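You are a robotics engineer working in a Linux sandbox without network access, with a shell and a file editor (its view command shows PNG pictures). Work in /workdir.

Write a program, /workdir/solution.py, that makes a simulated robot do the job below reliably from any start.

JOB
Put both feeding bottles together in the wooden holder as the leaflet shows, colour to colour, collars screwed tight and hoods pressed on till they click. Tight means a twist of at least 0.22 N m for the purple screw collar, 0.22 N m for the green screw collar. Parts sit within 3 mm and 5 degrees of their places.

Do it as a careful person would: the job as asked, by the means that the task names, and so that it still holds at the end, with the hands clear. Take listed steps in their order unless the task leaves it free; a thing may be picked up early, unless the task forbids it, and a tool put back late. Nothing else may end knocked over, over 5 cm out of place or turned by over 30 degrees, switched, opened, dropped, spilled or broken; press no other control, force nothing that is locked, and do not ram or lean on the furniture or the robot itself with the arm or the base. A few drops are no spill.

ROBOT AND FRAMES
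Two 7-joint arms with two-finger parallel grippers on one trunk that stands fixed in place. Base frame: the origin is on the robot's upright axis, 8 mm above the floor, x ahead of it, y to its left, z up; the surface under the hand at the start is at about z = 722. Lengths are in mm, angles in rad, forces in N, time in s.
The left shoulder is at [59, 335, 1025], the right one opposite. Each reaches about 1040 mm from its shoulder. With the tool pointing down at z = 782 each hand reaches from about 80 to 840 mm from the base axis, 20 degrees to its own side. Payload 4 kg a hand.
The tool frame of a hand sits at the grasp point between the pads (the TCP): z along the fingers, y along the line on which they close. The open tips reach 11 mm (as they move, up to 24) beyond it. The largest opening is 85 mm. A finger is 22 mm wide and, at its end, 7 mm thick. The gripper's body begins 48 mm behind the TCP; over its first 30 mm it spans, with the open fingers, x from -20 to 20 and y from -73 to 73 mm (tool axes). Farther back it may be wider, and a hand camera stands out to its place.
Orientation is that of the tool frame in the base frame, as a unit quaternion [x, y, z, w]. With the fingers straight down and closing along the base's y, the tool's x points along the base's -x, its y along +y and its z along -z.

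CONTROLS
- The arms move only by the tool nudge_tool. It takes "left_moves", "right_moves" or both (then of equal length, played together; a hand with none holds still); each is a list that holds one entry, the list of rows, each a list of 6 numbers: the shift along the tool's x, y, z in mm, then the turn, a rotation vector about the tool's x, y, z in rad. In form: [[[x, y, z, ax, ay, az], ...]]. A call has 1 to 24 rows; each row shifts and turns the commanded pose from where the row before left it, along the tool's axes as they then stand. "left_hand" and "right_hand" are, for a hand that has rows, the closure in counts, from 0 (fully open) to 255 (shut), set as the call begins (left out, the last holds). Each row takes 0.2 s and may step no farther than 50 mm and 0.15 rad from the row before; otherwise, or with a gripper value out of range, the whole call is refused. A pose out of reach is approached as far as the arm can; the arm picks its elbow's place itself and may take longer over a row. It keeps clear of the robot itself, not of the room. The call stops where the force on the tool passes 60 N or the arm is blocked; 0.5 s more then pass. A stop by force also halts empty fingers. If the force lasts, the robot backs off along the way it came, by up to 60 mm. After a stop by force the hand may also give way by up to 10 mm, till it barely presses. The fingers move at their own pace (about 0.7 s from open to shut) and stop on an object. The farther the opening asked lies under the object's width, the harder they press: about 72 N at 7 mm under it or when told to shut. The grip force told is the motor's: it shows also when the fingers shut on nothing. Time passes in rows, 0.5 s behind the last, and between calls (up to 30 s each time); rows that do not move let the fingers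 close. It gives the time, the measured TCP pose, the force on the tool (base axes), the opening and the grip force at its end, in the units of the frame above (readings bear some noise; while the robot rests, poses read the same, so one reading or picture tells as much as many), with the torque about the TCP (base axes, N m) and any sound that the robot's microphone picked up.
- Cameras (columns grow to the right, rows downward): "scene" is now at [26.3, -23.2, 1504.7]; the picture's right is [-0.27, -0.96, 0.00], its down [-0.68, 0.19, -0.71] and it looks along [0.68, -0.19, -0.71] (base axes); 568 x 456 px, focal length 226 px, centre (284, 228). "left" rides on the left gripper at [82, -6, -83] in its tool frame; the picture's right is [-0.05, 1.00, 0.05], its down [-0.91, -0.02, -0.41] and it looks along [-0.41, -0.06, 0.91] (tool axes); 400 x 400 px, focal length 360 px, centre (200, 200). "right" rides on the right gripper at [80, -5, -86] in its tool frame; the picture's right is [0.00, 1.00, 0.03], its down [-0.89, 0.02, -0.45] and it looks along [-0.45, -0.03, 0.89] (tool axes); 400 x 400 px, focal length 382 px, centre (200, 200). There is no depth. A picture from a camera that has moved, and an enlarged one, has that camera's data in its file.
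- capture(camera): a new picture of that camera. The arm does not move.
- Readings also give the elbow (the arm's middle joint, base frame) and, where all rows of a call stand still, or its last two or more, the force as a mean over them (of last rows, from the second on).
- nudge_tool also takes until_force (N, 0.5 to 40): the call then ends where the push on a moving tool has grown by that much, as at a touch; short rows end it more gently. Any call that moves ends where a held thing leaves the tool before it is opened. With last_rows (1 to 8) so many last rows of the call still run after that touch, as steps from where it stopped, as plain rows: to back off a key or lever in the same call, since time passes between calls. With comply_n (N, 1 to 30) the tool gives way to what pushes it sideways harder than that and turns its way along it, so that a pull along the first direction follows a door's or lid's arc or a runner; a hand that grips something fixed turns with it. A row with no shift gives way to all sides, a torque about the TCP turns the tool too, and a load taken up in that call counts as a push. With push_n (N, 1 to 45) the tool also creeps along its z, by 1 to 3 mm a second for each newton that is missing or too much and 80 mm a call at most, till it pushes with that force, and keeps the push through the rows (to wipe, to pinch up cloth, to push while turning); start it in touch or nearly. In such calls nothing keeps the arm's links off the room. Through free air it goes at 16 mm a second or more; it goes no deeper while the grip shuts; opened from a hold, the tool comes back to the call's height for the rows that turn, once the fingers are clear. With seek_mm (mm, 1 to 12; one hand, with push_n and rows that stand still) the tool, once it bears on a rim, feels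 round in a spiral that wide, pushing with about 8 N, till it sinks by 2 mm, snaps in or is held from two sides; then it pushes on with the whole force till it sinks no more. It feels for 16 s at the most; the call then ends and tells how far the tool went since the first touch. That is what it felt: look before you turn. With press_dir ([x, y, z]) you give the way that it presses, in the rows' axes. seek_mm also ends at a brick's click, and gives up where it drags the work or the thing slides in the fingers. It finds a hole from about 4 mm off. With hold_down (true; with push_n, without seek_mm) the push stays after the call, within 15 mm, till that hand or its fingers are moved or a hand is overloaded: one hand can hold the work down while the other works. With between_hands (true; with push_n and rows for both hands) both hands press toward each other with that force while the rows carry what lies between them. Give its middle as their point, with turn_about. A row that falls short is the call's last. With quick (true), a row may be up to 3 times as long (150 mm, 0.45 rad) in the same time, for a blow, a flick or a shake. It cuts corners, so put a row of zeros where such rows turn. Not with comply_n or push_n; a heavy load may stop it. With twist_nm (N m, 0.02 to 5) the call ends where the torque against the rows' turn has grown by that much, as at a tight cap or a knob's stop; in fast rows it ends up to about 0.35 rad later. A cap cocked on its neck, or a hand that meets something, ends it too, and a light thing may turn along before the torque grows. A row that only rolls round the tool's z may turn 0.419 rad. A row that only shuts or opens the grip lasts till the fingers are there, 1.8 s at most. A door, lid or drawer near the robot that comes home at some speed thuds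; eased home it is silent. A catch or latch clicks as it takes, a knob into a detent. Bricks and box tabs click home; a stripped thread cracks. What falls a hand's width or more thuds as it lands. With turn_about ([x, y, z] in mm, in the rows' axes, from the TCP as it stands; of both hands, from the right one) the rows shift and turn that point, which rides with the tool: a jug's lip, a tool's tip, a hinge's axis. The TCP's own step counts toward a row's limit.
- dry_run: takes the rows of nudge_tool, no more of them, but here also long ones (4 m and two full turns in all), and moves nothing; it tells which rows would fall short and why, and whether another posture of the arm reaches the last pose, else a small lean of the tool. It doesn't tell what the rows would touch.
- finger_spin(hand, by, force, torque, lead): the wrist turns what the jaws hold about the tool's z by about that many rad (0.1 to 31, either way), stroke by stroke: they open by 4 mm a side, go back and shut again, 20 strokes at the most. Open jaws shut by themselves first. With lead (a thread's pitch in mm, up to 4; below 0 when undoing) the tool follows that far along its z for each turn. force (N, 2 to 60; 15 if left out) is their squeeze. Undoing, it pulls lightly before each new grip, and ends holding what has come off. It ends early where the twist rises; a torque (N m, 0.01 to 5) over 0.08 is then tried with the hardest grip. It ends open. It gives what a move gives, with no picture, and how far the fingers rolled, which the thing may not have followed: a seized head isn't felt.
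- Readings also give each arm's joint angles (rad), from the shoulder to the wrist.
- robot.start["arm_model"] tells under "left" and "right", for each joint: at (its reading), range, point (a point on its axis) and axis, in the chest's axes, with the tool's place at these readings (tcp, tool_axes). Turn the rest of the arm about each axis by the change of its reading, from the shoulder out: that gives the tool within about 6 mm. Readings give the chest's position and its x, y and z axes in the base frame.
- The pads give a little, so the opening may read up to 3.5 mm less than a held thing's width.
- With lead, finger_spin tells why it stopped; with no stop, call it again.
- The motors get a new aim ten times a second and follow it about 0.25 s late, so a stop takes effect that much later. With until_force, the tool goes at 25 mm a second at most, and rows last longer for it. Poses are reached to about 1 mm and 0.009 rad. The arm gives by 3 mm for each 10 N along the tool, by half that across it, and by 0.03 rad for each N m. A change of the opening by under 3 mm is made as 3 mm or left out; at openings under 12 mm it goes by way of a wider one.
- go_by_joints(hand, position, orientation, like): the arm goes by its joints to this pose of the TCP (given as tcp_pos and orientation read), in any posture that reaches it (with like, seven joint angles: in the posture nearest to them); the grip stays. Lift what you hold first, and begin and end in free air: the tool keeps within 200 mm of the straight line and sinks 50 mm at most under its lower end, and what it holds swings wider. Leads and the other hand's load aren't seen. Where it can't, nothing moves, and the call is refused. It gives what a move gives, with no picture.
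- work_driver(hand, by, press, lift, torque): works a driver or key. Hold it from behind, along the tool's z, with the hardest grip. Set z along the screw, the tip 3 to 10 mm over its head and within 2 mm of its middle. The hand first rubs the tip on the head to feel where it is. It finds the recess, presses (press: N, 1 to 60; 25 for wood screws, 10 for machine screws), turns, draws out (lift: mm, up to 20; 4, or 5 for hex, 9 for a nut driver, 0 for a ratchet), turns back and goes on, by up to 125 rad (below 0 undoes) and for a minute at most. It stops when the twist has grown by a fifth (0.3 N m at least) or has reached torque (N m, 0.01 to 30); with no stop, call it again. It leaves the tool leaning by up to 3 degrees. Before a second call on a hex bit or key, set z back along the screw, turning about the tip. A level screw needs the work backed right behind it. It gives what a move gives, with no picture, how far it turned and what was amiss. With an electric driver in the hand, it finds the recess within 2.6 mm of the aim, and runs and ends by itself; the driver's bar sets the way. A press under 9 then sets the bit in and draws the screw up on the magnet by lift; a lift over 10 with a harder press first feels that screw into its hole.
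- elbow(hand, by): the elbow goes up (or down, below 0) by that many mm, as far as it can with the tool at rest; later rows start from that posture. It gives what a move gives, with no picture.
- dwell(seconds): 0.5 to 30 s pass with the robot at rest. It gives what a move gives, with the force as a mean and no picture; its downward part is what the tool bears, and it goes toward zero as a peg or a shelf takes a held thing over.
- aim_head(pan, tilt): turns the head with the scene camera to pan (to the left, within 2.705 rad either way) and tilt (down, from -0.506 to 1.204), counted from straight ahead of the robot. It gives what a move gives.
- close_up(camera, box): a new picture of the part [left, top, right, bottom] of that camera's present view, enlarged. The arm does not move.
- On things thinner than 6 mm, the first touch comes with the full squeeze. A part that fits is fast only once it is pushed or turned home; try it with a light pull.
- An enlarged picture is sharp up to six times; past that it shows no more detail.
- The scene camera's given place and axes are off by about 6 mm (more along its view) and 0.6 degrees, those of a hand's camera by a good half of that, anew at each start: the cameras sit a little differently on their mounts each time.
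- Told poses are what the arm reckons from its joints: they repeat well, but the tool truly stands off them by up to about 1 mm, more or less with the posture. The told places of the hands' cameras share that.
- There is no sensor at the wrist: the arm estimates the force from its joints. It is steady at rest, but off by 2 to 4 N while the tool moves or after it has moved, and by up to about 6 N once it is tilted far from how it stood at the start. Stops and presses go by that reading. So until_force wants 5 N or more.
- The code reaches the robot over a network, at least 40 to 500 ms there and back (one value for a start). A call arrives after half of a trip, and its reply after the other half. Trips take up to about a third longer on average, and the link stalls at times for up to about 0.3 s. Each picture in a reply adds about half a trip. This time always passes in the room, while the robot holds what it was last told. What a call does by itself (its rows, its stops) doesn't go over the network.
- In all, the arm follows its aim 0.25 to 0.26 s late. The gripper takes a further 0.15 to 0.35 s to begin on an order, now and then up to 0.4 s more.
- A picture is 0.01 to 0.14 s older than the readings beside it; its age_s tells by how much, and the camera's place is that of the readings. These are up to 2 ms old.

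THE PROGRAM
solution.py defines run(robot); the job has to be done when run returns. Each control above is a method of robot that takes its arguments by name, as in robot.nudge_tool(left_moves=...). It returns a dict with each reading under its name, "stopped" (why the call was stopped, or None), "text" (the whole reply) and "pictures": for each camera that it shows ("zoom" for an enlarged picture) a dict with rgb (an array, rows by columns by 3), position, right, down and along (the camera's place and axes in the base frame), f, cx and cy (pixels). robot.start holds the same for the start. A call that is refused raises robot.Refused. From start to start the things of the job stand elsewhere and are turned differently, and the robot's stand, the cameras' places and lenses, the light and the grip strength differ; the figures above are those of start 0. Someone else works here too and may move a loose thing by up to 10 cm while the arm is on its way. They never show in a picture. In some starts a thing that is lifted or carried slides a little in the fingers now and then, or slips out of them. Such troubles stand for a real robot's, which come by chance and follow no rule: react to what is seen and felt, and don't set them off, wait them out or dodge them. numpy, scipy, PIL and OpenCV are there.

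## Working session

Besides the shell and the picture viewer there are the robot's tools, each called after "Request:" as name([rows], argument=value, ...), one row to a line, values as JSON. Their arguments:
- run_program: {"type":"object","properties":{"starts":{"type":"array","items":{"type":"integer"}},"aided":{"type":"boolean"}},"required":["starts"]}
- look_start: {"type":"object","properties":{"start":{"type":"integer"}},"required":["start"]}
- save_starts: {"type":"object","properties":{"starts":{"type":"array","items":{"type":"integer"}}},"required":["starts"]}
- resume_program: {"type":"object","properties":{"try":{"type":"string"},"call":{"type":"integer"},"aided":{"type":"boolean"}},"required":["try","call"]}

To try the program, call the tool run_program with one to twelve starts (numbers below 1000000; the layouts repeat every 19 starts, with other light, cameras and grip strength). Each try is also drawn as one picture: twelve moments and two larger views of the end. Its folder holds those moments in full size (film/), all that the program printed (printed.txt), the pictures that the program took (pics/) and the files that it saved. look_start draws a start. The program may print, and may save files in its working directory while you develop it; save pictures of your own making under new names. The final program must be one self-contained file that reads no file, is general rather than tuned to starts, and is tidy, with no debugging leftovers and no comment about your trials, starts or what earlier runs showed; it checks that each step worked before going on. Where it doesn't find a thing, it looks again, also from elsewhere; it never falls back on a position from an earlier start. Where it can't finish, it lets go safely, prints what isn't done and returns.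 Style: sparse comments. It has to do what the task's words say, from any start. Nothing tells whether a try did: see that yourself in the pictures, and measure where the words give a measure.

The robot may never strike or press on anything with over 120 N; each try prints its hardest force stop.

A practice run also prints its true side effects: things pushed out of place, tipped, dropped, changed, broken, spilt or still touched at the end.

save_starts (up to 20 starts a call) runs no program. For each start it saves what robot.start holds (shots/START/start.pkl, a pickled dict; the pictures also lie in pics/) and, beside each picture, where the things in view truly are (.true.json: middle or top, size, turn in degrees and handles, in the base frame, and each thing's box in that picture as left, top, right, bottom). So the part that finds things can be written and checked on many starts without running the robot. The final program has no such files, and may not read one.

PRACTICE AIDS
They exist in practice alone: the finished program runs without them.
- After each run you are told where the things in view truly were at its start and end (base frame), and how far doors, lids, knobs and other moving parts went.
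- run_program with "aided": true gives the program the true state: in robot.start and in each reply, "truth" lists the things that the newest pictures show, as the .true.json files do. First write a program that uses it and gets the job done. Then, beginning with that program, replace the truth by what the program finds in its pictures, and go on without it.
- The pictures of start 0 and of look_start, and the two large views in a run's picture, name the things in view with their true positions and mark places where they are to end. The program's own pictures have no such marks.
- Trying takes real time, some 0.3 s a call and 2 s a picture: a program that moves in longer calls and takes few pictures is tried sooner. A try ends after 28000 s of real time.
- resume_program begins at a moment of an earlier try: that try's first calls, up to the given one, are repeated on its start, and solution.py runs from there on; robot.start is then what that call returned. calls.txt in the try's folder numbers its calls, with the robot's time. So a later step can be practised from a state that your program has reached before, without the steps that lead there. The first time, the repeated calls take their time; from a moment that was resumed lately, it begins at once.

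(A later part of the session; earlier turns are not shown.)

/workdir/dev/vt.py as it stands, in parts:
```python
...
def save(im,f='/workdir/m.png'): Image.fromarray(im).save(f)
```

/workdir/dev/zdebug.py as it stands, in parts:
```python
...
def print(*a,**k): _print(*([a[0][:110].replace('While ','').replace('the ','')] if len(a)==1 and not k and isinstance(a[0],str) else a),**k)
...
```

Request:
run_program(starts=[500,501,502,503,504,505,506,507,508,509])

```text
start 500: the program ran to its end; ended at 1301 s after 609 calls; force stops 0; side effects: none; picture: runs/072_start500/film.png
truly, at the start (base frame, mm): bottle holder middle [605.0, -58.0, 740.0], turned -171.0 degrees; purple feeding bottle middle [504.0, 461.0, 784.0], turned -8.0 degrees; vent insert middle [463.0, 113.0, 732.0], turned 160.0 degrees; vent tube middle [629.0, 451.0, 779.0], turned -43.0 degrees; latex teat middle [616.0, 135.0, 745.0], turned 94.0 degrees; green feeding bottle middle [569.0, -302.0, 784.0], turned 152.0 degrees; vent insert middle [653.0, -181.0, 732.0], turned -28.0 degrees; vent tube middle [628.0, 399.0, 779.0], turned 32.0 degrees; latex teat middle [718.0, -238.0, 745.0], turned 155.0 degrees; purple screw collar middle [491.0, 260.0, 731.0], turned -28.0 degrees; purple bottle hood middle [619.0, 268.0, 749.0], turned -35.0 degrees; green screw collar middle [636.0, -315.0, 731.0], turned -73.0 degrees; green bottle hood middle [686.0, 264.0, 749.0], turned 60.0 degrees; tube stand middle [628.0, 425.0, 740.0], turned -91.0 degrees
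truly, at the end (base frame, mm): bottle holder middle [606.0, -59.0, 740.0], turned -172.0 degrees; purple feeding bottle middle [656.0, -52.0, 795.0], turned -59.0 degrees; vent tube middle [656.0, -51.0, 829.0], turned -120.0 degrees; green feeding bottle middle [554.0, -66.0, 795.0], turned -169.0 degrees; vent tube middle [555.0, -66.0, 829.0], turned -49.0 degrees; purple screw collar middle [656.0, -52.0, 855.0], turned 56.0 degrees; purple bottle hood middle [656.0, -52.0, 886.0], turned -66.0 degrees; green screw collar middle [554.0, -66.0, 855.0], turned 71.0 degrees; green bottle hood middle [554.0, -66.0, 886.0], turned 58.0 degrees; tube stand middle [628.0, 425.0, 740.0], turned -91.0 degrees
While fastening the green hood: the hood is not where it was
Both bottles are put together.

start 501: the program ran to its end; ended at 1259 s after 684 calls; force stops 0; side effects: none; picture: runs/072_start501/film.png
truly, at the start (base frame, mm): bottle holder middle [710.0, -30.0, 748.0], turned 74.0 degrees; purple feeding bottle middle [620.0, -275.0, 792.0], turned -118.0 degrees; vent insert middle [652.0, -529.0, 739.0], turned 89.0 degrees; vent tube middle [703.0, 216.0, 787.0], turned 163.0 degrees; latex teat middle [538.0, -273.0, 753.0], turned -83.0 degrees; vent insert middle [525.0, -404.0, 739.0], turned -24.0 degrees; vent tube middle [698.0, 163.0, 787.0], turned 150.0 degrees; latex teat middle [482.0, -206.0, 753.0], turned -178.0 degrees; purple screw collar middle [790.0, -219.0, 739.0], turned -127.0 degrees; purple bottle hood middle [623.0, 65.0, 757.0], turned -27.0 degrees; green screw collar middle [530.0, 162.0, 739.0], turned 133.0 degrees; green bottle hood middle [486.0, -522.0, 757.0], turned -72.0 degrees
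truly, at the end (base frame, mm): bottle holder middle [708.0, -30.0, 748.0], turned 75.0 degrees; purple feeding bottle middle [723.0, 21.0, 803.0], turned -65.0 degrees; vent tube middle [723.0, 20.0, 838.0], turned 161.0 degrees; green feeding bottle middle [695.0, -81.0, 803.0], turned -5.0 degrees; vent tube middle [695.0, -81.0, 837.0], turned 115.0 degrees; latex teat middle [723.0, 21.0, 893.0], turned -170.0 degrees; purple screw collar middle [723.0, 21.0, 864.0], turned 94.0 degrees; purple bottle hood middle [723.0, 21.0, 895.0], turned -27.0 degrees; green screw collar middle [695.0, -81.0, 864.0], turned -52.0 degrees; green bottle hood middle [695.0, -81.0, 895.0], turned 18.0 degrees
While fastening the teat of the purple bottle: the teat does not go home
Both bottles are put together.

start 502: the program ran to its end; ended at 1214 s after 657 calls; force stops 0; side effects: none; picture: runs/072_start502/film.png
truly, at the start (base frame, mm): bottle holder middle [632.0, -6.0, 747.0], turned 167.0 degrees; purple feeding bottle middle [555.0, 95.0, 787.0], turned 70.0 degrees; vent insert middle [578.0, 287.0, 739.0], turned -62.0 degrees; vent tube middle [689.0, 383.0, 782.0], turned 2.0 degrees; latex teat middle [871.0, -347.0, 751.0], turned 46.0 degrees; green feeding bottle middle [645.0, 142.0, 787.0], turned 67.0 degrees; vent insert middle [612.0, -296.0, 739.0], turned -1.0 degrees; vent tube middle [691.0, 336.0, 782.0], turned -28.0 degrees; latex teat middle [475.0, 71.0, 751.0], turned 131.0 degrees; purple screw collar middle [537.0, 359.0, 739.0], turned 53.0 degrees; green screw collar middle [485.0, -190.0, 739.0], turned 168.0 degrees; green bottle hood middle [679.0, 266.0, 755.0], turned 137.0 degrees; tube stand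 middle [690.0, 360.0, 747.0], turned -88.0 degrees
truly, at the end (base frame, mm): bottle holder middle [631.0, -6.0, 747.0], turned 167.0 degrees; purple feeding bottle middle [586.0, 4.0, 796.0], turned 68.0 degrees; vent insert middle [585.0, 4.0, 855.0], turned -94.0 degrees; vent tube middle [585.0, 4.0, 827.0], turned -64.0 degrees; green feeding bottle middle [677.0, -16.0, 796.0], turned 50.0 degrees; vent tube middle [677.0, -15.0, 827.0], turned -107.0 degrees; purple screw collar middle [586.0, 4.0, 851.0], turned -102.0 degrees; purple bottle hood middle [586.0, 4.0, 878.0], turned -101.0 degrees; green screw collar middle [677.0, -16.0, 851.0], turned 65.0 degrees; green bottle hood middle [677.0, -16.0, 878.0], turned 165.0 degrees
While placing the insert of the green bottle: the insert is not where it was seen
While placing the insert of the green bottle: the right hand was stopped on its way: stopped (right hand): the held thing left the tool; the commanded pose is now the measured one
While placing the purple hood: the right hand was stopped on its way
Both bottles are put together.

start 503: the program ran to its end; ended at 1069 s after 591 calls; force stops 0; side effects: none; picture: runs/072_start503/film.png
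truly, at the start (base frame, mm): bottle holder middle [506.0, -63.0, 742.0], turned -52.0 degrees; purple feeding bottle middle [657.0, 346.0, 783.0], turned -138.0 degrees; vent insert middle [387.0, -43.0, 735.0], turned 40.0 degrees; vent tube middle [580.0, 199.0, 778.0], turned 103.0 degrees; latex teat middle [501.0, -330.0, 747.0], turned 170.0 degrees; green feeding bottle middle [415.0, -198.0, 783.0], turned -176.0 degrees; vent insert middle [785.0, -312.0, 735.0], turned -178.0 degrees; vent tube middle [568.0, 153.0, 778.0], turned -131.0 degrees; latex teat middle [543.0, -488.0, 747.0], turned 12.0 degrees; purple screw collar middle [464.0, 114.0, 734.0], turned 14.0 degrees; purple bottle hood middle [402.0, 344.0, 751.0], turned 75.0 degrees; green screw collar middle [411.0, 185.0, 734.0], turned -129.0 degrees; green bottle hood middle [343.0, 227.0, 751.0], turned 61.0 degrees; tube stand middle [574.0, 176.0, 742.0], turned -105.0 degrees; leaflet middle [742.0, -8.0, 863.0], turned -97.0 degrees
truly, at the end (base frame, mm): bottle holder middle [506.0, -55.0, 742.0], turned -50.0 degrees; purple feeding bottle middle [476.0, -18.0, 792.0], turned 176.0 degrees; vent tube middle [476.0, -19.0, 824.0], turned -72.0 degrees; green feeding bottle middle [537.0, -91.0, 792.0], turned -179.0 degrees; vent tube middle [537.0, -90.0, 824.0], turned -146.0 degrees; purple screw collar middle [476.0, -18.0, 848.0], turned 86.0 degrees; purple bottle hood middle [476.0, -18.0, 876.0], turned 46.0 degrees; green screw collar middle [537.0, -91.0, 848.0], turned -13.0 degrees; green bottle hood middle [537.0, -91.0, 876.0], turned 46.0 degrees
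Both bottles are put together.

start 504: the program ran to its end; ended at 1048 s after 648 calls; force stops 0; side effects: none; picture: runs/072_start504/film.png
truly, at the start (base frame, mm): bottle holder middle [668.0, -182.0, 747.0], turned 154.0 degrees; purple feeding bottle middle [568.0, -313.0, 789.0], turned -99.0 degrees; vent insert middle [582.0, -474.0, 739.0], turned -118.0 degrees; vent tube middle [701.0, 233.0, 784.0], turned -43.0 degrees; latex teat middle [739.0, -447.0, 752.0], turned -102.0 degrees; green feeding bottle middle [828.0, -235.0, 789.0], turned 159.0 degrees; vent insert middle [624.0, -368.0, 739.0], turned -4.0 degrees; vent tube middle [677.0, 189.0, 784.0], turned -55.0 degrees; latex teat middle [731.0, 109.0, 752.0], turned -13.0 degrees; purple screw collar middle [609.0, -61.0, 738.0], turned 44.0 degrees; purple bottle hood middle [780.0, -19.0, 756.0], turned 68.0 degrees; green screw collar middle [774.0, 247.0, 738.0], turned -12.0 degrees; green bottle hood middle [602.0, -552.0, 756.0], turned -142.0 degrees; tube stand middle [689.0, 211.0, 747.0], turned -118.0 degrees
truly, at the end (base frame, mm): bottle holder middle [667.0, -182.0, 747.0], turned 155.0 degrees; purple feeding bottle middle [622.0, -160.0, 799.0], turned -84.0 degrees; vent tube middle [622.0, -161.0, 832.0], turned -60.0 degrees; green feeding bottle middle [713.0, -204.0, 799.0], turned -175.0 degrees; vent tube middle [713.0, -203.0, 832.0], turned -96.0 degrees; latex teat middle [622.0, -160.0, 885.0], turned -51.0 degrees; purple screw collar middle [622.0, -160.0, 858.0], turned 106.0 degrees; purple bottle hood middle [622.0, -160.0, 887.0], turned 55.0 degrees; green screw collar middle [713.0, -204.0, 858.0], turned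 37.0 degrees; green bottle hood middle [713.0, -204.0, 887.0], turned -115.0 degrees
Both bottles are put together.

start 505: the program ran to its end; ended at 964 s after 564 calls; force stops 0; side effects: none; picture: runs/072_start505/film.png
truly, at the start (base frame, mm): bottle holder middle [615.0, -67.0, 750.0], turned -169.0 degrees; purple feeding bottle middle [525.0, -372.0, 795.0], turned -16.0 degrees; vent insert middle [586.0, 253.0, 742.0], turned 130.0 degrees; vent tube middle [729.0, 265.0, 790.0], turned -178.0 degrees; latex teat middle [777.0, 9.0, 756.0], turned 52.0 degrees; green feeding bottle middle [611.0, 194.0, 795.0], turned 50.0 degrees; vent insert middle [742.0, -400.0, 742.0], turned 139.0 degrees; vent tube middle [702.0, 220.0, 790.0], turned -17.0 degrees; latex teat middle [873.0, 368.0, 756.0], turned 118.0 degrees; purple screw collar middle [751.0, 139.0, 742.0], turned 26.0 degrees; purple bottle hood middle [539.0, 132.0, 760.0], turned 62.0 degrees; green screw collar middle [566.0, -453.0, 742.0], turned -79.0 degrees; green bottle hood middle [693.0, -299.0, 760.0], turned -170.0 degrees; tube stand middle [716.0, 242.0, 750.0], turned -120.0 degrees
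truly, at the end (base frame, mm): bottle holder middle [614.0, -66.0, 750.0], turned -169.0 degrees; purple feeding bottle middle [664.0, -56.0, 805.0], turned 12.0 degrees; vent insert middle [664.0, -56.0, 871.0], turned 112.0 degrees; vent tube middle [664.0, -56.0, 840.0], turned 131.0 degrees; latex teat middle [563.0, -76.0, 895.0], turned 32.0 degrees; green feeding bottle middle [563.0, -76.0, 805.0], turned 17.0 degrees; vent tube middle [563.0, -76.0, 840.0], turned -46.0 degrees; latex teat middle [663.0, -56.0, 895.0], turned 82.0 degrees; purple screw collar middle [664.0, -56.0, 866.0], turned 16.0 degrees; purple bottle hood middle [664.0, -56.0, 897.0], turned 44.0 degrees; green screw collar middle [563.0, -76.0, 866.0], turned -46.0 degrees; green bottle hood middle [563.0, -76.0, 897.0], turned -137.0 degrees
Both bottles are put together.

start 506: the program ran to its end; ended at 1051 s after 576 calls; force stops 0; side effects: none; picture: runs/072_start506/film.png
truly, at the start (base frame, mm): bottle holder middle [621.0, -93.0, 757.0], turned 24.0 degrees; purple feeding bottle middle [639.0, -197.0, 802.0], turned 111.0 degrees; vent insert middle [459.0, 353.0, 748.0], turned -122.0 degrees; vent tube middle [669.0, 253.0, 796.0], turned -159.0 degrees; latex teat middle [673.0, 407.0, 762.0], turned -141.0 degrees; green feeding bottle middle [455.0, 153.0, 802.0], turned -32.0 degrees; vent insert middle [701.0, -465.0, 748.0], turned -66.0 degrees; vent tube middle [683.0, 203.0, 796.0], turned 102.0 degrees; latex teat middle [538.0, -259.0, 762.0], turned 156.0 degrees; purple screw collar middle [616.0, 84.0, 748.0], turned -17.0 degrees; purple bottle hood middle [549.0, 257.0, 766.0], turned -119.0 degrees; green screw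 collar middle [736.0, -519.0, 748.0], turned -9.0 degrees; green bottle hood middle [738.0, -249.0, 766.0], turned 47.0 degrees; tube stand middle [676.0, 228.0, 757.0], turned -74.0 degrees
truly, at the end (base frame, mm): bottle holder middle [621.0, -93.0, 757.0], turned 24.0 degrees; purple feeding bottle middle [669.0, -71.0, 812.0], turned 122.0 degrees; vent insert middle [669.0, -71.0, 878.0], turned -154.0 degrees; vent tube middle [669.0, -71.0, 847.0], turned -179.0 degrees; latex teat middle [669.0, -71.0, 902.0], turned 167.0 degrees; green feeding bottle middle [573.0, -113.0, 812.0], turned -48.0 degrees; vent tube middle [573.0, -113.0, 847.0], turned 69.0 degrees; purple screw collar middle [669.0, -71.0, 874.0], turned -16.0 degrees; purple bottle hood middle [669.0, -71.0, 904.0], turned -137.0 degrees; green screw collar middle [573.0, -113.0, 874.0], turned 38.0 degrees; green bottle hood middle [573.0, -113.0, 904.0], turned 76.0 degrees
While placing the teat of the green bottle: the teat is not where it was seen
Both bottles are put together.

start 507: the program ran to its end; ended at 969 s after 568 calls; force stops 0; side effects: none; picture: runs/072_start507/film.png
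truly, at the start (base frame, mm): bottle holder middle [673.0, -92.0, 756.0], turned 86.0 degrees; purple feeding bottle middle [563.0, -220.0, 801.0], turned 100.0 degrees; vent insert middle [500.0, -120.0, 747.0], turned -109.0 degrees; vent tube middle [698.0, 215.0, 796.0], turned -123.0 degrees; latex teat middle [532.0, -349.0, 761.0], turned -129.0 degrees; green feeding bottle middle [685.0, 72.0, 801.0], turned -151.0 degrees; vent insert middle [633.0, -437.0, 747.0], turned 57.0 degrees; vent tube middle [679.0, 165.0, 796.0], turned 72.0 degrees; latex teat middle [447.0, -186.0, 761.0], turned -108.0 degrees; purple screw collar middle [833.0, 175.0, 747.0], turned -138.0 degrees; purple bottle hood middle [686.0, -313.0, 765.0], turned -155.0 degrees; green screw collar middle [579.0, -504.0, 747.0], turned -152.0 degrees; green bottle hood middle [566.0, 291.0, 765.0], turned -77.0 degrees; tube stand middle [689.0, 190.0, 756.0], turned -111.0 degrees; leaflet middle [879.0, -286.0, 873.0], turned -97.0 degrees
truly, at the end (base frame, mm): bottle holder middle [673.0, -93.0, 756.0], turned 86.0 degrees; purple feeding bottle middle [677.0, -40.0, 812.0], turned 112.0 degrees; vent tube middle [677.0, -40.0, 846.0], turned -107.0 degrees; green feeding bottle middle [670.0, -146.0, 812.0], turned 178.0 degrees; vent tube middle [671.0, -146.0, 846.0], turned 25.0 degrees; purple screw collar middle [677.0, -40.0, 873.0], turned -109.0 degrees; purple bottle hood middle [677.0, -40.0, 904.0], turned -166.0 degrees; green bottle hood middle [670.0, -146.0, 904.0], turned -107.0 degrees
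Both bottles are put together.

start 508: the program ran to its end; ended at 1321 s after 738 calls; force stops 0; side effects: none; picture: runs/072_start508/film.png
truly, at the start (base frame, mm): bottle holder middle [594.0, -240.0, 739.0], turned 176.0 degrees; purple feeding bottle middle [649.0, -37.0, 782.0], turned -151.0 degrees; vent insert middle [569.0, 366.0, 732.0], turned -130.0 degrees; vent tube middle [624.0, 184.0, 777.0], turned 20.0 degrees; latex teat middle [698.0, -340.0, 744.0], turned -135.0 degrees; green feeding bottle middle [764.0, -245.0, 782.0], turned -179.0 degrees; vent insert middle [512.0, -386.0, 732.0], turned 18.0 degrees; vent tube middle [615.0, 135.0, 777.0], turned 102.0 degrees; latex teat middle [484.0, -91.0, 744.0], turned -55.0 degrees; purple screw collar middle [663.0, -528.0, 731.0], turned -156.0 degrees; purple bottle hood middle [773.0, -106.0, 748.0], turned 174.0 degrees; green screw collar middle [583.0, 254.0, 731.0], turned -128.0 degrees; green bottle hood middle [792.0, 214.0, 748.0], turned 8.0 degrees; tube stand middle [620.0, 159.0, 739.0], turned -100.0 degrees
truly, at the end (base frame, mm): bottle holder middle [594.0, -240.0, 739.0], turned 176.0 degrees; purple feeding bottle middle [545.0, -236.0, 791.0], turned -154.0 degrees; vent tube middle [546.0, -237.0, 824.0], turned -10.0 degrees; green feeding bottle middle [642.0, -243.0, 791.0], turned -168.0 degrees; vent tube middle [642.0, -244.0, 824.0], turned 68.0 degrees; latex teat middle [546.0, -236.0, 876.0], turned -68.0 degrees; purple screw collar middle [545.0, -236.0, 849.0], turned 156.0 degrees; purple bottle hood middle [545.0, -236.0, 878.0], turned -174.0 degrees; green screw collar middle [642.0, -243.0, 849.0], turned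 139.0 degrees; green bottle hood middle [642.0, -243.0, 878.0], turned -22.0 degrees
While placing the purple bottle: the right hand was stopped on its way
While placing the purple hood: the hood is not where it was seen
Both bottles are put together.

start 509: the program ran to its end; ended at 1036 s after 573 calls; force stops 0; side effects: none; picture: runs/072_start509/film.png
truly, at the start (base frame, mm): bottle holder middle [685.0, -212.0, 752.0], turned -8.0 degrees; purple feeding bottle middle [730.0, -390.0, 798.0], turned -89.0 degrees; vent insert middle [570.0, 210.0, 744.0], turned -151.0 degrees; vent tube middle [702.0, 287.0, 793.0], turned 114.0 degrees; latex teat middle [498.0, -49.0, 758.0], turned -61.0 degrees; green feeding bottle middle [680.0, 33.0, 798.0], turned -33.0 degrees; vent insert middle [546.0, -552.0, 744.0], turned 8.0 degrees; vent tube middle [736.0, 246.0, 793.0], turned -141.0 degrees; latex teat middle [488.0, 251.0, 758.0], turned -15.0 degrees; purple screw collar middle [520.0, -239.0, 743.0], turned -150.0 degrees; purple bottle hood middle [721.0, -519.0, 762.0], turned -130.0 degrees; green screw collar middle [494.0, -496.0, 743.0], turned -63.0 degrees; green bottle hood middle [575.0, -409.0, 762.0], turned 121.0 degrees
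truly, at the end (base frame, mm): bottle holder middle [685.0, -210.0, 752.0], turned -9.0 degrees; purple feeding bottle middle [632.0, -202.0, 808.0], turned -73.0 degrees; vent insert middle [633.0, -201.0, 876.0], turned 178.0 degrees; vent tube middle [632.0, -201.0, 844.0], turned 64.0 degrees; latex teat middle [736.0, -217.0, 900.0], turned -49.0 degrees; green feeding bottle middle [737.0, -217.0, 808.0], turned -28.0 degrees; purple screw collar middle [632.0, -202.0, 871.0], turned -175.0 degrees; purple bottle hood middle [632.0, -202.0, 902.0], turned -98.0 degrees; green screw collar middle [737.0, -217.0, 871.0], turned -127.0 degrees; green bottle hood middle [737.0, -217.0, 902.0], turned 166.0 degrees
While placing the insert of the green bottle: the insert is not where it was seen
Both bottles are put together.
```

```bash
cd /workdir && cmp solution.py dev/solution_072.py && echo same && wc -l solution.py && ls runs/072_start502 runs/072_start508 && cat runs/072_start502/printed.txt && echo ---- && cat runs/072_start508/printed.txt
```

```text
same
2183 solution.py
runs/072_start502:
calls.txt
film
film.png
pics
printed.txt
solution.py

runs/072_start508:
calls.txt
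film
film.png
pics
printed.txt
solution.py
While placing the insert of the green bottle: the insert is not where it was seen
While placing the insert of the green bottle: the right hand was stopped on its way: stopped (right hand): the held thing left the tool; the commanded pose is now the measured one
While placing the purple hood: the right hand was stopped on its way
Both bottles are put together.
----
While placing the purple bottle: the right hand was stopped on its way
While placing the purple hood: the hood is not where it was seen
Both bottles are put together.
```

```bash
cd /workdir && for s in 500 501 502 503 504 505 506 507 508 509; do echo "== $s"; cat runs/072_start$s/printed.txt; grep -n -i -E "left the|slip|thud|stopp|drop|fell" runs/072_start$s/calls.txt | cut -c1-260 | head -12; done
```

```text
== 500
While fastening the green hood: the hood is not where it was
Both bottles are put together.
== 501
While fastening the teat of the purple bottle: the teat does not go home
Both bottles are put together.
== 502
While placing the insert of the green bottle: the insert is not where it was seen
While placing the insert of the green bottle: the right hand was stopped on its way: stopped (right hand): the held thing left the tool; the commanded pose is now the measured one
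While placing the purple hood: the right hand was stopped on its way
Both bottles are put together.
== 503
Both bottles are put together.
== 504
Both bottles are put together.
== 505
Both bottles are put together.
== 506
While placing the teat of the green bottle: the teat is not where it was seen
Both bottles are put together.
== 507
Both bottles are put together.
== 508
While placing the purple bottle: the right hand was stopped on its way
While placing the purple hood: the hood is not where it was seen
Both bottles are put together.
== 509
While placing the insert of the green bottle: the insert is not where it was seen
Both bottles are put together.
```

View /workdir/runs/072_start502/film.png

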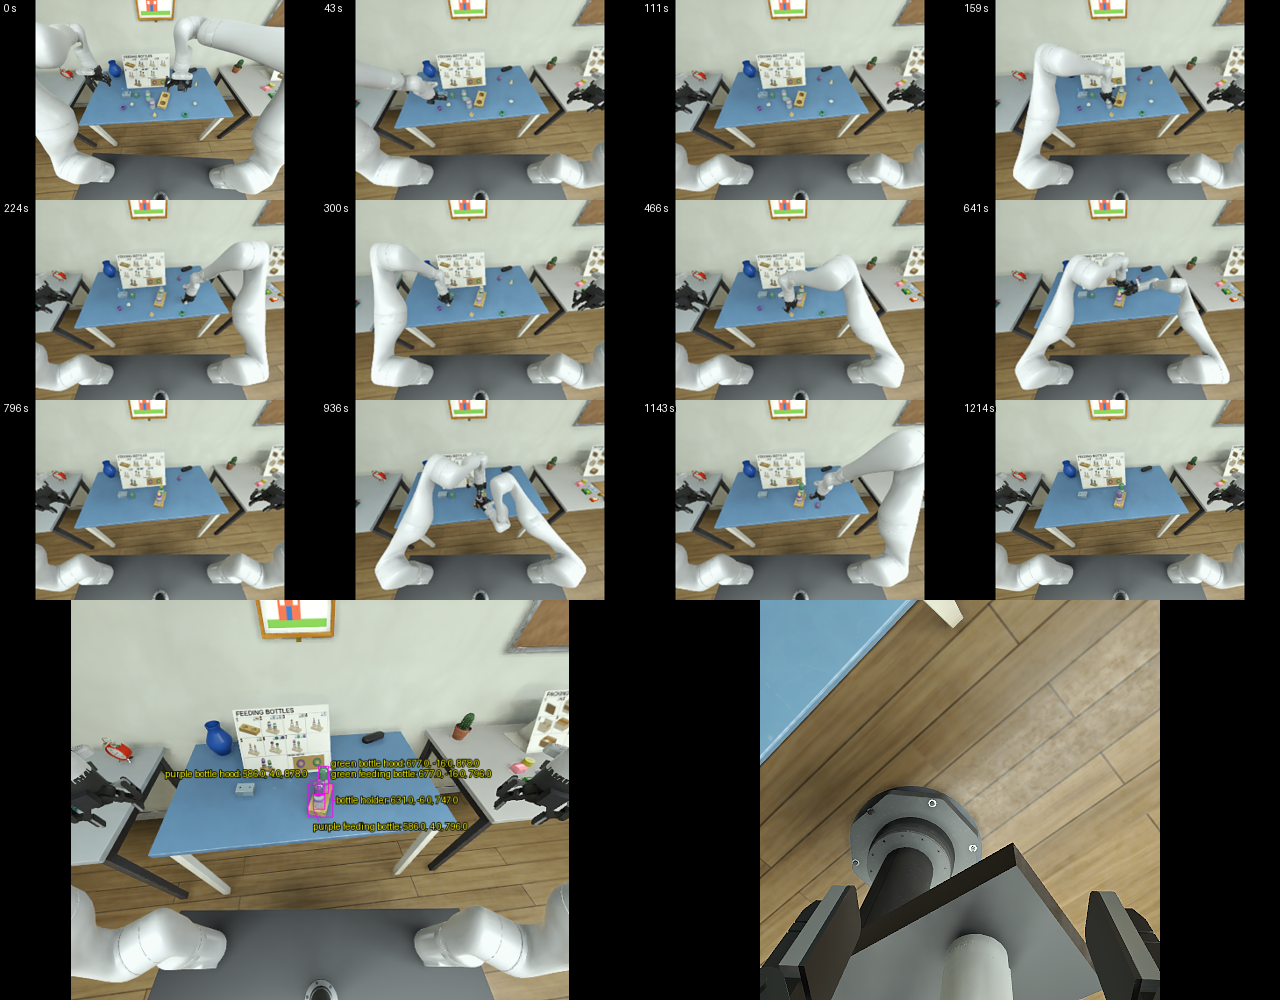

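View /workdir/runs/072_start508/film.png

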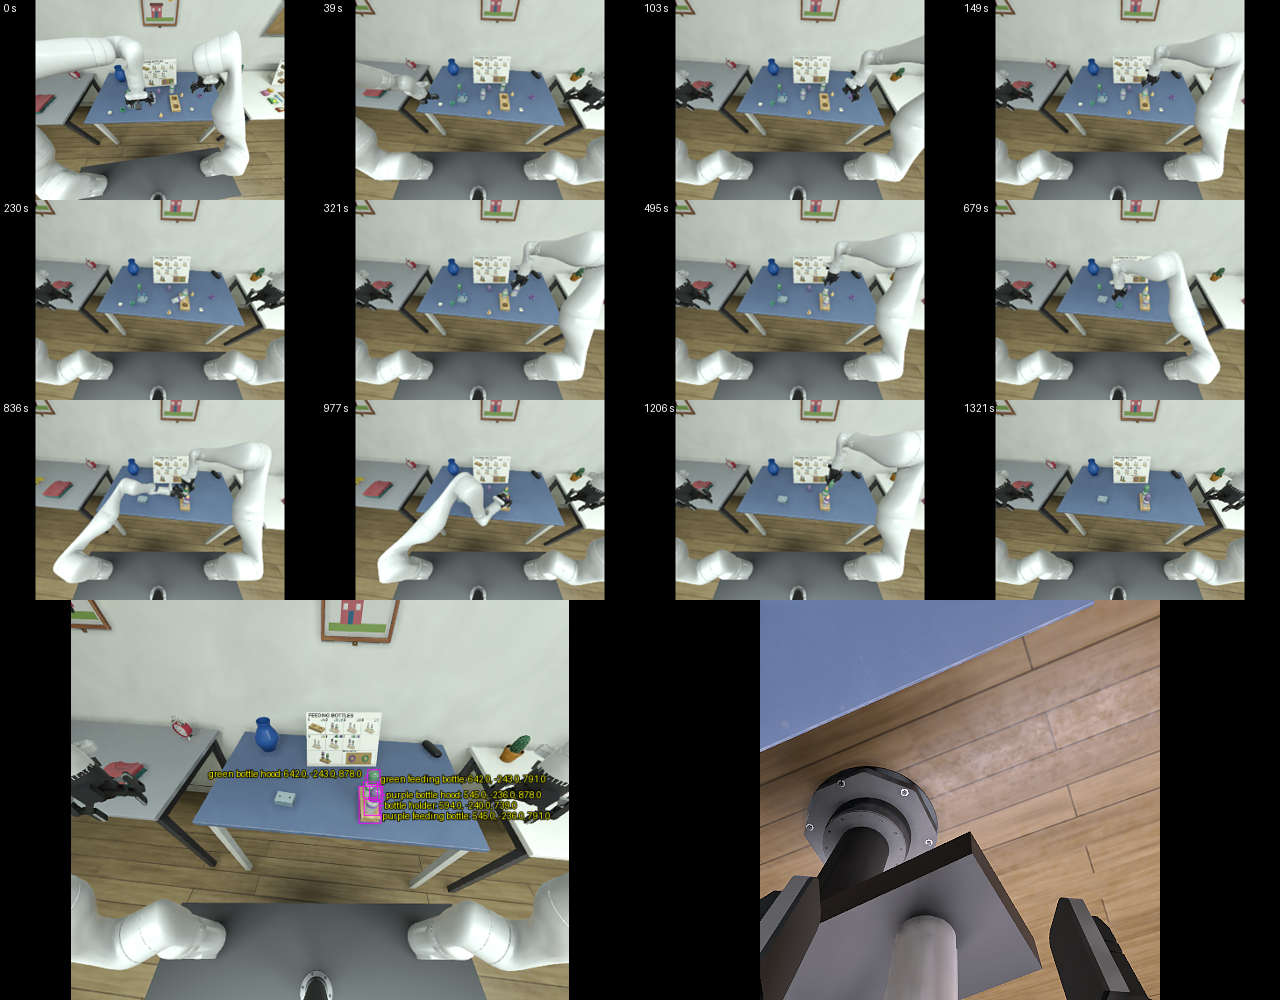

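```bash
cd /workdir && grep -n -B14 -A6 "was stopped on its way" solution.py; head -30 runs/072_start508/calls.txt | cut -c1-220
```

```text
1050-        path = [(self.p, self.R), *poses]
1051-        return self.nudge([[*(b - a) @ A, *turn_of(A.T @ B)] for (a, A), (b, B) in zip(path, path[1:])], **options)
1052-
1053-    def move(self, p, R=None, step=30.0, **options):
1054-        """A straight move in rows of at most `step` mm."""
1055-        p0, R0 = self.p, self.R
1056-        w = np.zeros(3) if R is None else turn_of(R @ R0.T)
1057-        n = int(max(length(p - p0) / step, length(w) / 0.12)) + 1
1058-        return self.follow([(p0 + (p - p0) * k / n, turn(w * k / n) @ R0) for k in range(1, n + 1)], **options)
1059-
1060-    def settle(self, p, R):
1061-        """A straight move that is repeated till the tool is just there."""
1062-        for _ in range(3):
1063-            if self.move(p, R)["stopped"]:
1064:                raise Trouble(f"the {self.name} hand was stopped on its way")
1065-            if length(self.p - p) < 0.5:
1066-                break
1067-
1068-    def swing_to(self, p, R, q):
1069-        """Goes by the joints to a pose and a posture, in legs that are straight enough to be taken as they are."""
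1070-        def leg(place, axes, posture):
1071-            reply = self.rig.call("go_by_joints", hand=self.name, position=place.tolist(),
1072-                                  orientation=Rotation.from_matrix(axes).as_quat().tolist(),
1073-                                  like=(posture * self.signs).tolist())
1074-            if reply["stopped"] or length(self.p - place) > 15:
1075:                raise Trouble(f"the {self.name} hand was stopped on its way: {reply['stopped']}")
1076-
1077-        def legs(n):
1078-            for between in np.linspace(self.q, q, n + 1)[1:-1]:
1079-                joints, axes = self.chain(between)
1080-                with contextlib.suppress(Refusal):
1081-                    leg(joints[-1], axes, between)
--
1511-        self.turned, self.fast, self.earlier_clicks, self.finished = [], [], 0, False
1512-
1513-    # moving about
1514-
1515-    def travel(self, hand, p, R):
1516-        path = self.plan.path(hand, p, R)
1517-        if not path:
1518-            raise Trouble(f"the {hand.name} hand has no clear way")
1519-        up, over, down, posture = path
1520-        for pose, far in ((up, False), (over, True), (down, False)):
1521-            shift, spin = length(pose[0] - hand.p), length(turn_of(pose[1] @ hand.R.T))
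1522-            if far and (shift > 90 or spin > 0.2):
1523-                hand.swing_to(*pose, posture)
1524-            elif (shift > 3 or spin > 0.02) and hand.move(*pose)["stopped"]:
1525:                raise Trouble(f"the {hand.name} hand was stopped on its way")
1526-
1527-    def park(self, hand):
1528-        if length(hand.p - hand.rest[0]) > 20:
1529-            self.travel(hand, *hand.rest)
1530-
1531-    def rise(self, hand):
1 1.2 s aim_head
2 8.6 s go_by_joints
3 16.7 s go_by_joints
4 16.9 s capture
5 17.2 s close_up
6 17.6 s close_up
7 17.9 s close_up
8 18.1 s close_up
9 18.5 s close_up
10 18.8 s close_up
11 24.0 s go_by_joints
12 24.2 s close_up
13 31.3 s go_by_joints
14 31.4 s close_up
15 39.0 s go_by_joints
16 39.2 s close_up
17 45.5 s go_by_joints
18 45.7 s close_up
19 53.0 s go_by_joints
20 53.2 s close_up
21 63.0 s go_by_joints
22 65.6 s go_by_joints
23 65.8 s close_up
24 73.8 s go_by_joints
25 74.0 s close_up
26 81.4 s go_by_joints
27 81.6 s close_up
28 87.5 s go_by_joints
29 87.7 s close_up
30 94.9 s go_by_joints
```

```bash
cd /workdir && ls runs/072_start508/film runs/072_start502/film; awk '$2>175 && $2<260' runs/072_start508/calls.txt | tr '\n' ';'; echo; awk '$2>1020 && $2<1150' runs/072_start502/calls.txt | tr '\n' ';'; echo; ls runs/072_start508/pics | grep png | sed -n 20,60p | tr '\n' ' '; echo; ls runs/072_start502/pics | grep png | tail -45 | tr '\n' ' '
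python3 - <<'E'
from PIL import Image
import glob
a=sorted(glob.glob('/workdir/runs/072_start508/film/*'))
b=sorted(glob.glob('/workdir/runs/072_start502/film/*'))
a=[x for x in a if x.endswith(('png','jpg'))];b=[x for x in b if x.endswith(('png','jpg'))]
A=Image.open(a[4]);B=Image.open(b[10]);print(A.size,a[4],b[10])
w,h=A.size
A=A.crop((int(.45*w),int(.36*h),int(.72*w),int(.63*h))).resize((640,514),Image.LANCZOS)
B=B.crop((int(.40*w),int(.36*h),int(.67*w),int(.63*h))).resize((640,514),Image.LANCZOS)
o=Image.new('RGB',(1280,514));o.paste(A,(0,0));o.paste(B,(640,0));o.save('/tmp/final_moments.png')
E
```

```text
runs/072_start502/film:
00_0s.png
01_43s.png
02_111s.png
03_159s.png
04_224s.png
05_300s.png
06_466s.png
07_641s.png
08_796s.png
09_936s.png
10_1143s.png
11_1214s.png

runs/072_start508/film:
00_0s.png
01_39s.png
02_103s.png
03_149s.png
04_230s.png
05_321s.png
06_495s.png
07_679s.png
08_836s.png
09_977s.png
10_1206s.png
11_1321s.png
78 175.5 s nudge_tool;79 178.7 s go_by_joints;80 180.1 s nudge_tool;81 180.3 s capture;82 180.8 s close_up;83 181.1 s close_up;84 181.4 s close_up;85 181.7 s close_up;86 182.1 s close_up;87 182.3 s close_up;88 189.3 s go_by_joints;89 189.6 s close_up;90 198.5 s go_by_joints;91 198.7 s capture;92 199.1 s close_up;93 199.6 s close_up;94 199.9 s close_up;95 200.1 s close_up;96 200.4 s close_up;97 200.8 s close_up;98 207.8 s go_by_joints;99 207.9 s capture;100 217.1 s close_up;101 228.0 s go_by_joints;102 229.7 s nudge_tool;103 232.9 s go_by_joints;104 236.1 s go_by_joints;105 236.3 s close_up;106 244.2 s nudge_tool;107 245.1 s nudge_tool;108 249.6 s nudge_tool;109 249.7 s close_up;110 251.0 s nudge_tool;111 251.9 s nudge_tool;112 254.3 s nudge_tool;113 256.0 s nudge_tool;114 258.1 s nudge_tool;115 259.8 s nudge_tool;
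540 1020.2 s nudge_tool;541 1021.8 s nudge_tool;542 1022.0 s close_up;543 1026.4 s go_by_joints;544 1030.2 s go_by_joints;545 1030.4 s close_up;546 1033.3 s nudge_tool;547 1034.3 s nudge_tool;548 1035.2 s nudge_tool;549 1036.1 s nudge_tool;550 1038.0 s nudge_tool;551 1039.7 s nudge_tool;552 1041.4 s nudge_tool;553 1042.9 s nudge_tool;554 1044.8 s nudge_tool;555 1045.9 s nudge_tool;556 1046.1 s close_up;557 1049.4 s nudge_tool;558 1053.2 s go_by_joints;559 1055.5 s nudge_tool;560 1055.7 s close_up;561 1063.2 s nudge_tool;562 1064.8 s nudge_tool;563 1065.8 s nudge_tool;564 1066.7 s nudge_tool;565 1070.0 s nudge_tool;566 1070.2 s close_up;567 1071.4 s nudge_tool;568 1072.3 s nudge_tool;569 1074.0 s nudge_tool;570 1075.7 s nudge_tool;571 1077.5 s nudge_tool;572 1079.2 s nudge_tool;573 1080.9 s nudge_tool;574 1083.2 s go_by_joints;575 1085.6 s go_by_joints;576 1085.8 s capture;577 1086.2 s close_up;578 1086.5 s close_up;579 1086.8 s close_up;580 1087.1 s close_up;581 1087.4 s close_up;582 1087.8 s close_up;583 1092.6 s nudge_tool;584 1095.4 s go_by_joints;585 1098.8 s go_by_joints;586 1099.0 s close_up;587 1106.8 s nudge_tool;588 1108.5 s nudge_tool;589 1109.4 s nudge_tool;590 1110.3 s nudge_tool;591 1113.4 s nudge_tool;592 1113.6 s close_up;593 1115.5 s nudge_tool;594 1117.4 s nudge_tool;595 1119.7 s nudge_tool;596 1122.1 s nudge_tool;597 1127.2 s go_by_joints;598 1128.8 s nudge_tool;599 1129.0 s close_up;600 1130.1 s nudge_tool;601 1131.0 s nudge_tool;602 1131.9 s nudge_tool;603 1133.6 s nudge_tool;604 1135.5 s nudge_tool;605 1136.8 s nudge_tool;606 1138.7 s nudge_tool;607 1140.1 s nudge_tool;608 1143.1 s go_by_joints;609 1146.1 s go_by_joints;610 1147.2 s nudge_tool;611 1147.4 s close_up;612 1148.7 s nudge_tool;613 1149.6 s nudge_tool;
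043_zoom.png 048_zoom.png 054_zoom.png 063_zoom.png 064_zoom.png 077_zoom.png 083_zoom.png 089_zoom.png 103_scene.png 104_zoom.png 105_zoom.png 106_zoom.png 107_zoom.png 108_zoom.png 109_zoom.png 111_zoom.png 114_scene.png 115_zoom.png 116_zoom.png 117_zoom.png 118_zoom.png 119_zoom.png 120_zoom.png 122_right.png 123_zoom.png 130_zoom.png 135_zoom.png 146_zoom.png 160_zoom.png 166_zoom.png 177_zoom.png 178_zoom.png 187_zoom.png 193_zoom.png 198_zoom.png 208_zoom.png 209_zoom.png 217_zoom.png 222_zoom.png 225_zoom.png 236_zoom.png 
360_zoom.png 366_zoom.png 371_zoom.png 381_zoom.png 382_zoom.png 396_zoom.png 401_zoom.png 413_zoom.png 486_zoom.png 496_zoom.png 505_zoom.png 559_zoom.png 568_zoom.png 573_zoom.png 581_zoom.png 582_zoom.png 593_zoom.png 596_zoom.png 608_zoom.png 612_zoom.png 618_zoom.png 628_scene.png 629_zoom.png 630_zoom.png 631_zoom.png 632_zoom.png 633_zoom.png 634_zoom.png 638_zoom.png 644_zoom.png 651_zoom.png 664_zoom.png 668_zoom.png 676_zoom.png 677_zoom.png 686_zoom.png 689_zoom.png 700_zoom.png 703_scene.png 704_zoom.png 705_zoom.png 706_zoom.png 707_zoom.png 708_zoom.png 709_zoom.png (640, 400) /workdir/runs/072_start508/film/04_230s.png /workdir/runs/072_start502/film/10_1143s.png
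```

View /tmp/final_moments.png

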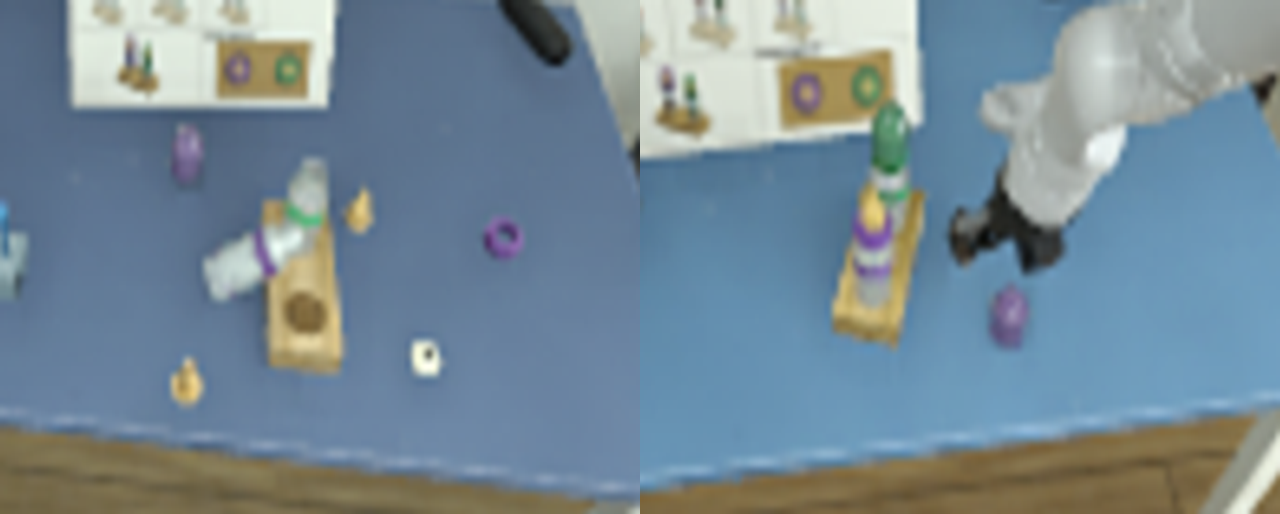

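```bash
cd /workdir && python3 - <<'E'
from PIL import Image
fs=['072_start502/pics/618_zoom.png','072_start502/pics/638_zoom.png','072_start502/pics/644_zoom.png','072_start508/pics/089_zoom.png']
o=Image.new('RGB',(1280,320))
for i,f in enumerate(fs):
    o.paste(Image.open('runs/'+f).convert('RGB').resize((320,320)),(320*i,0))
o.save('/tmp/final_moments2.png')
E
```

```text
(no output)
```

View /tmp/final_moments2.png

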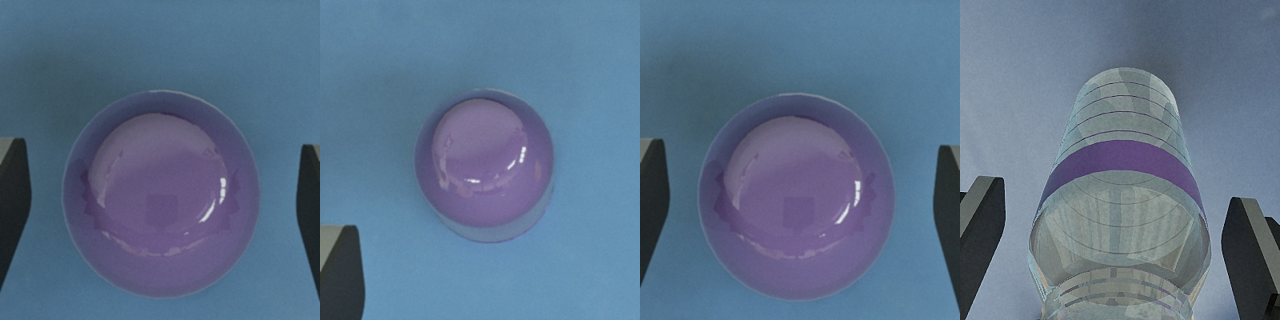

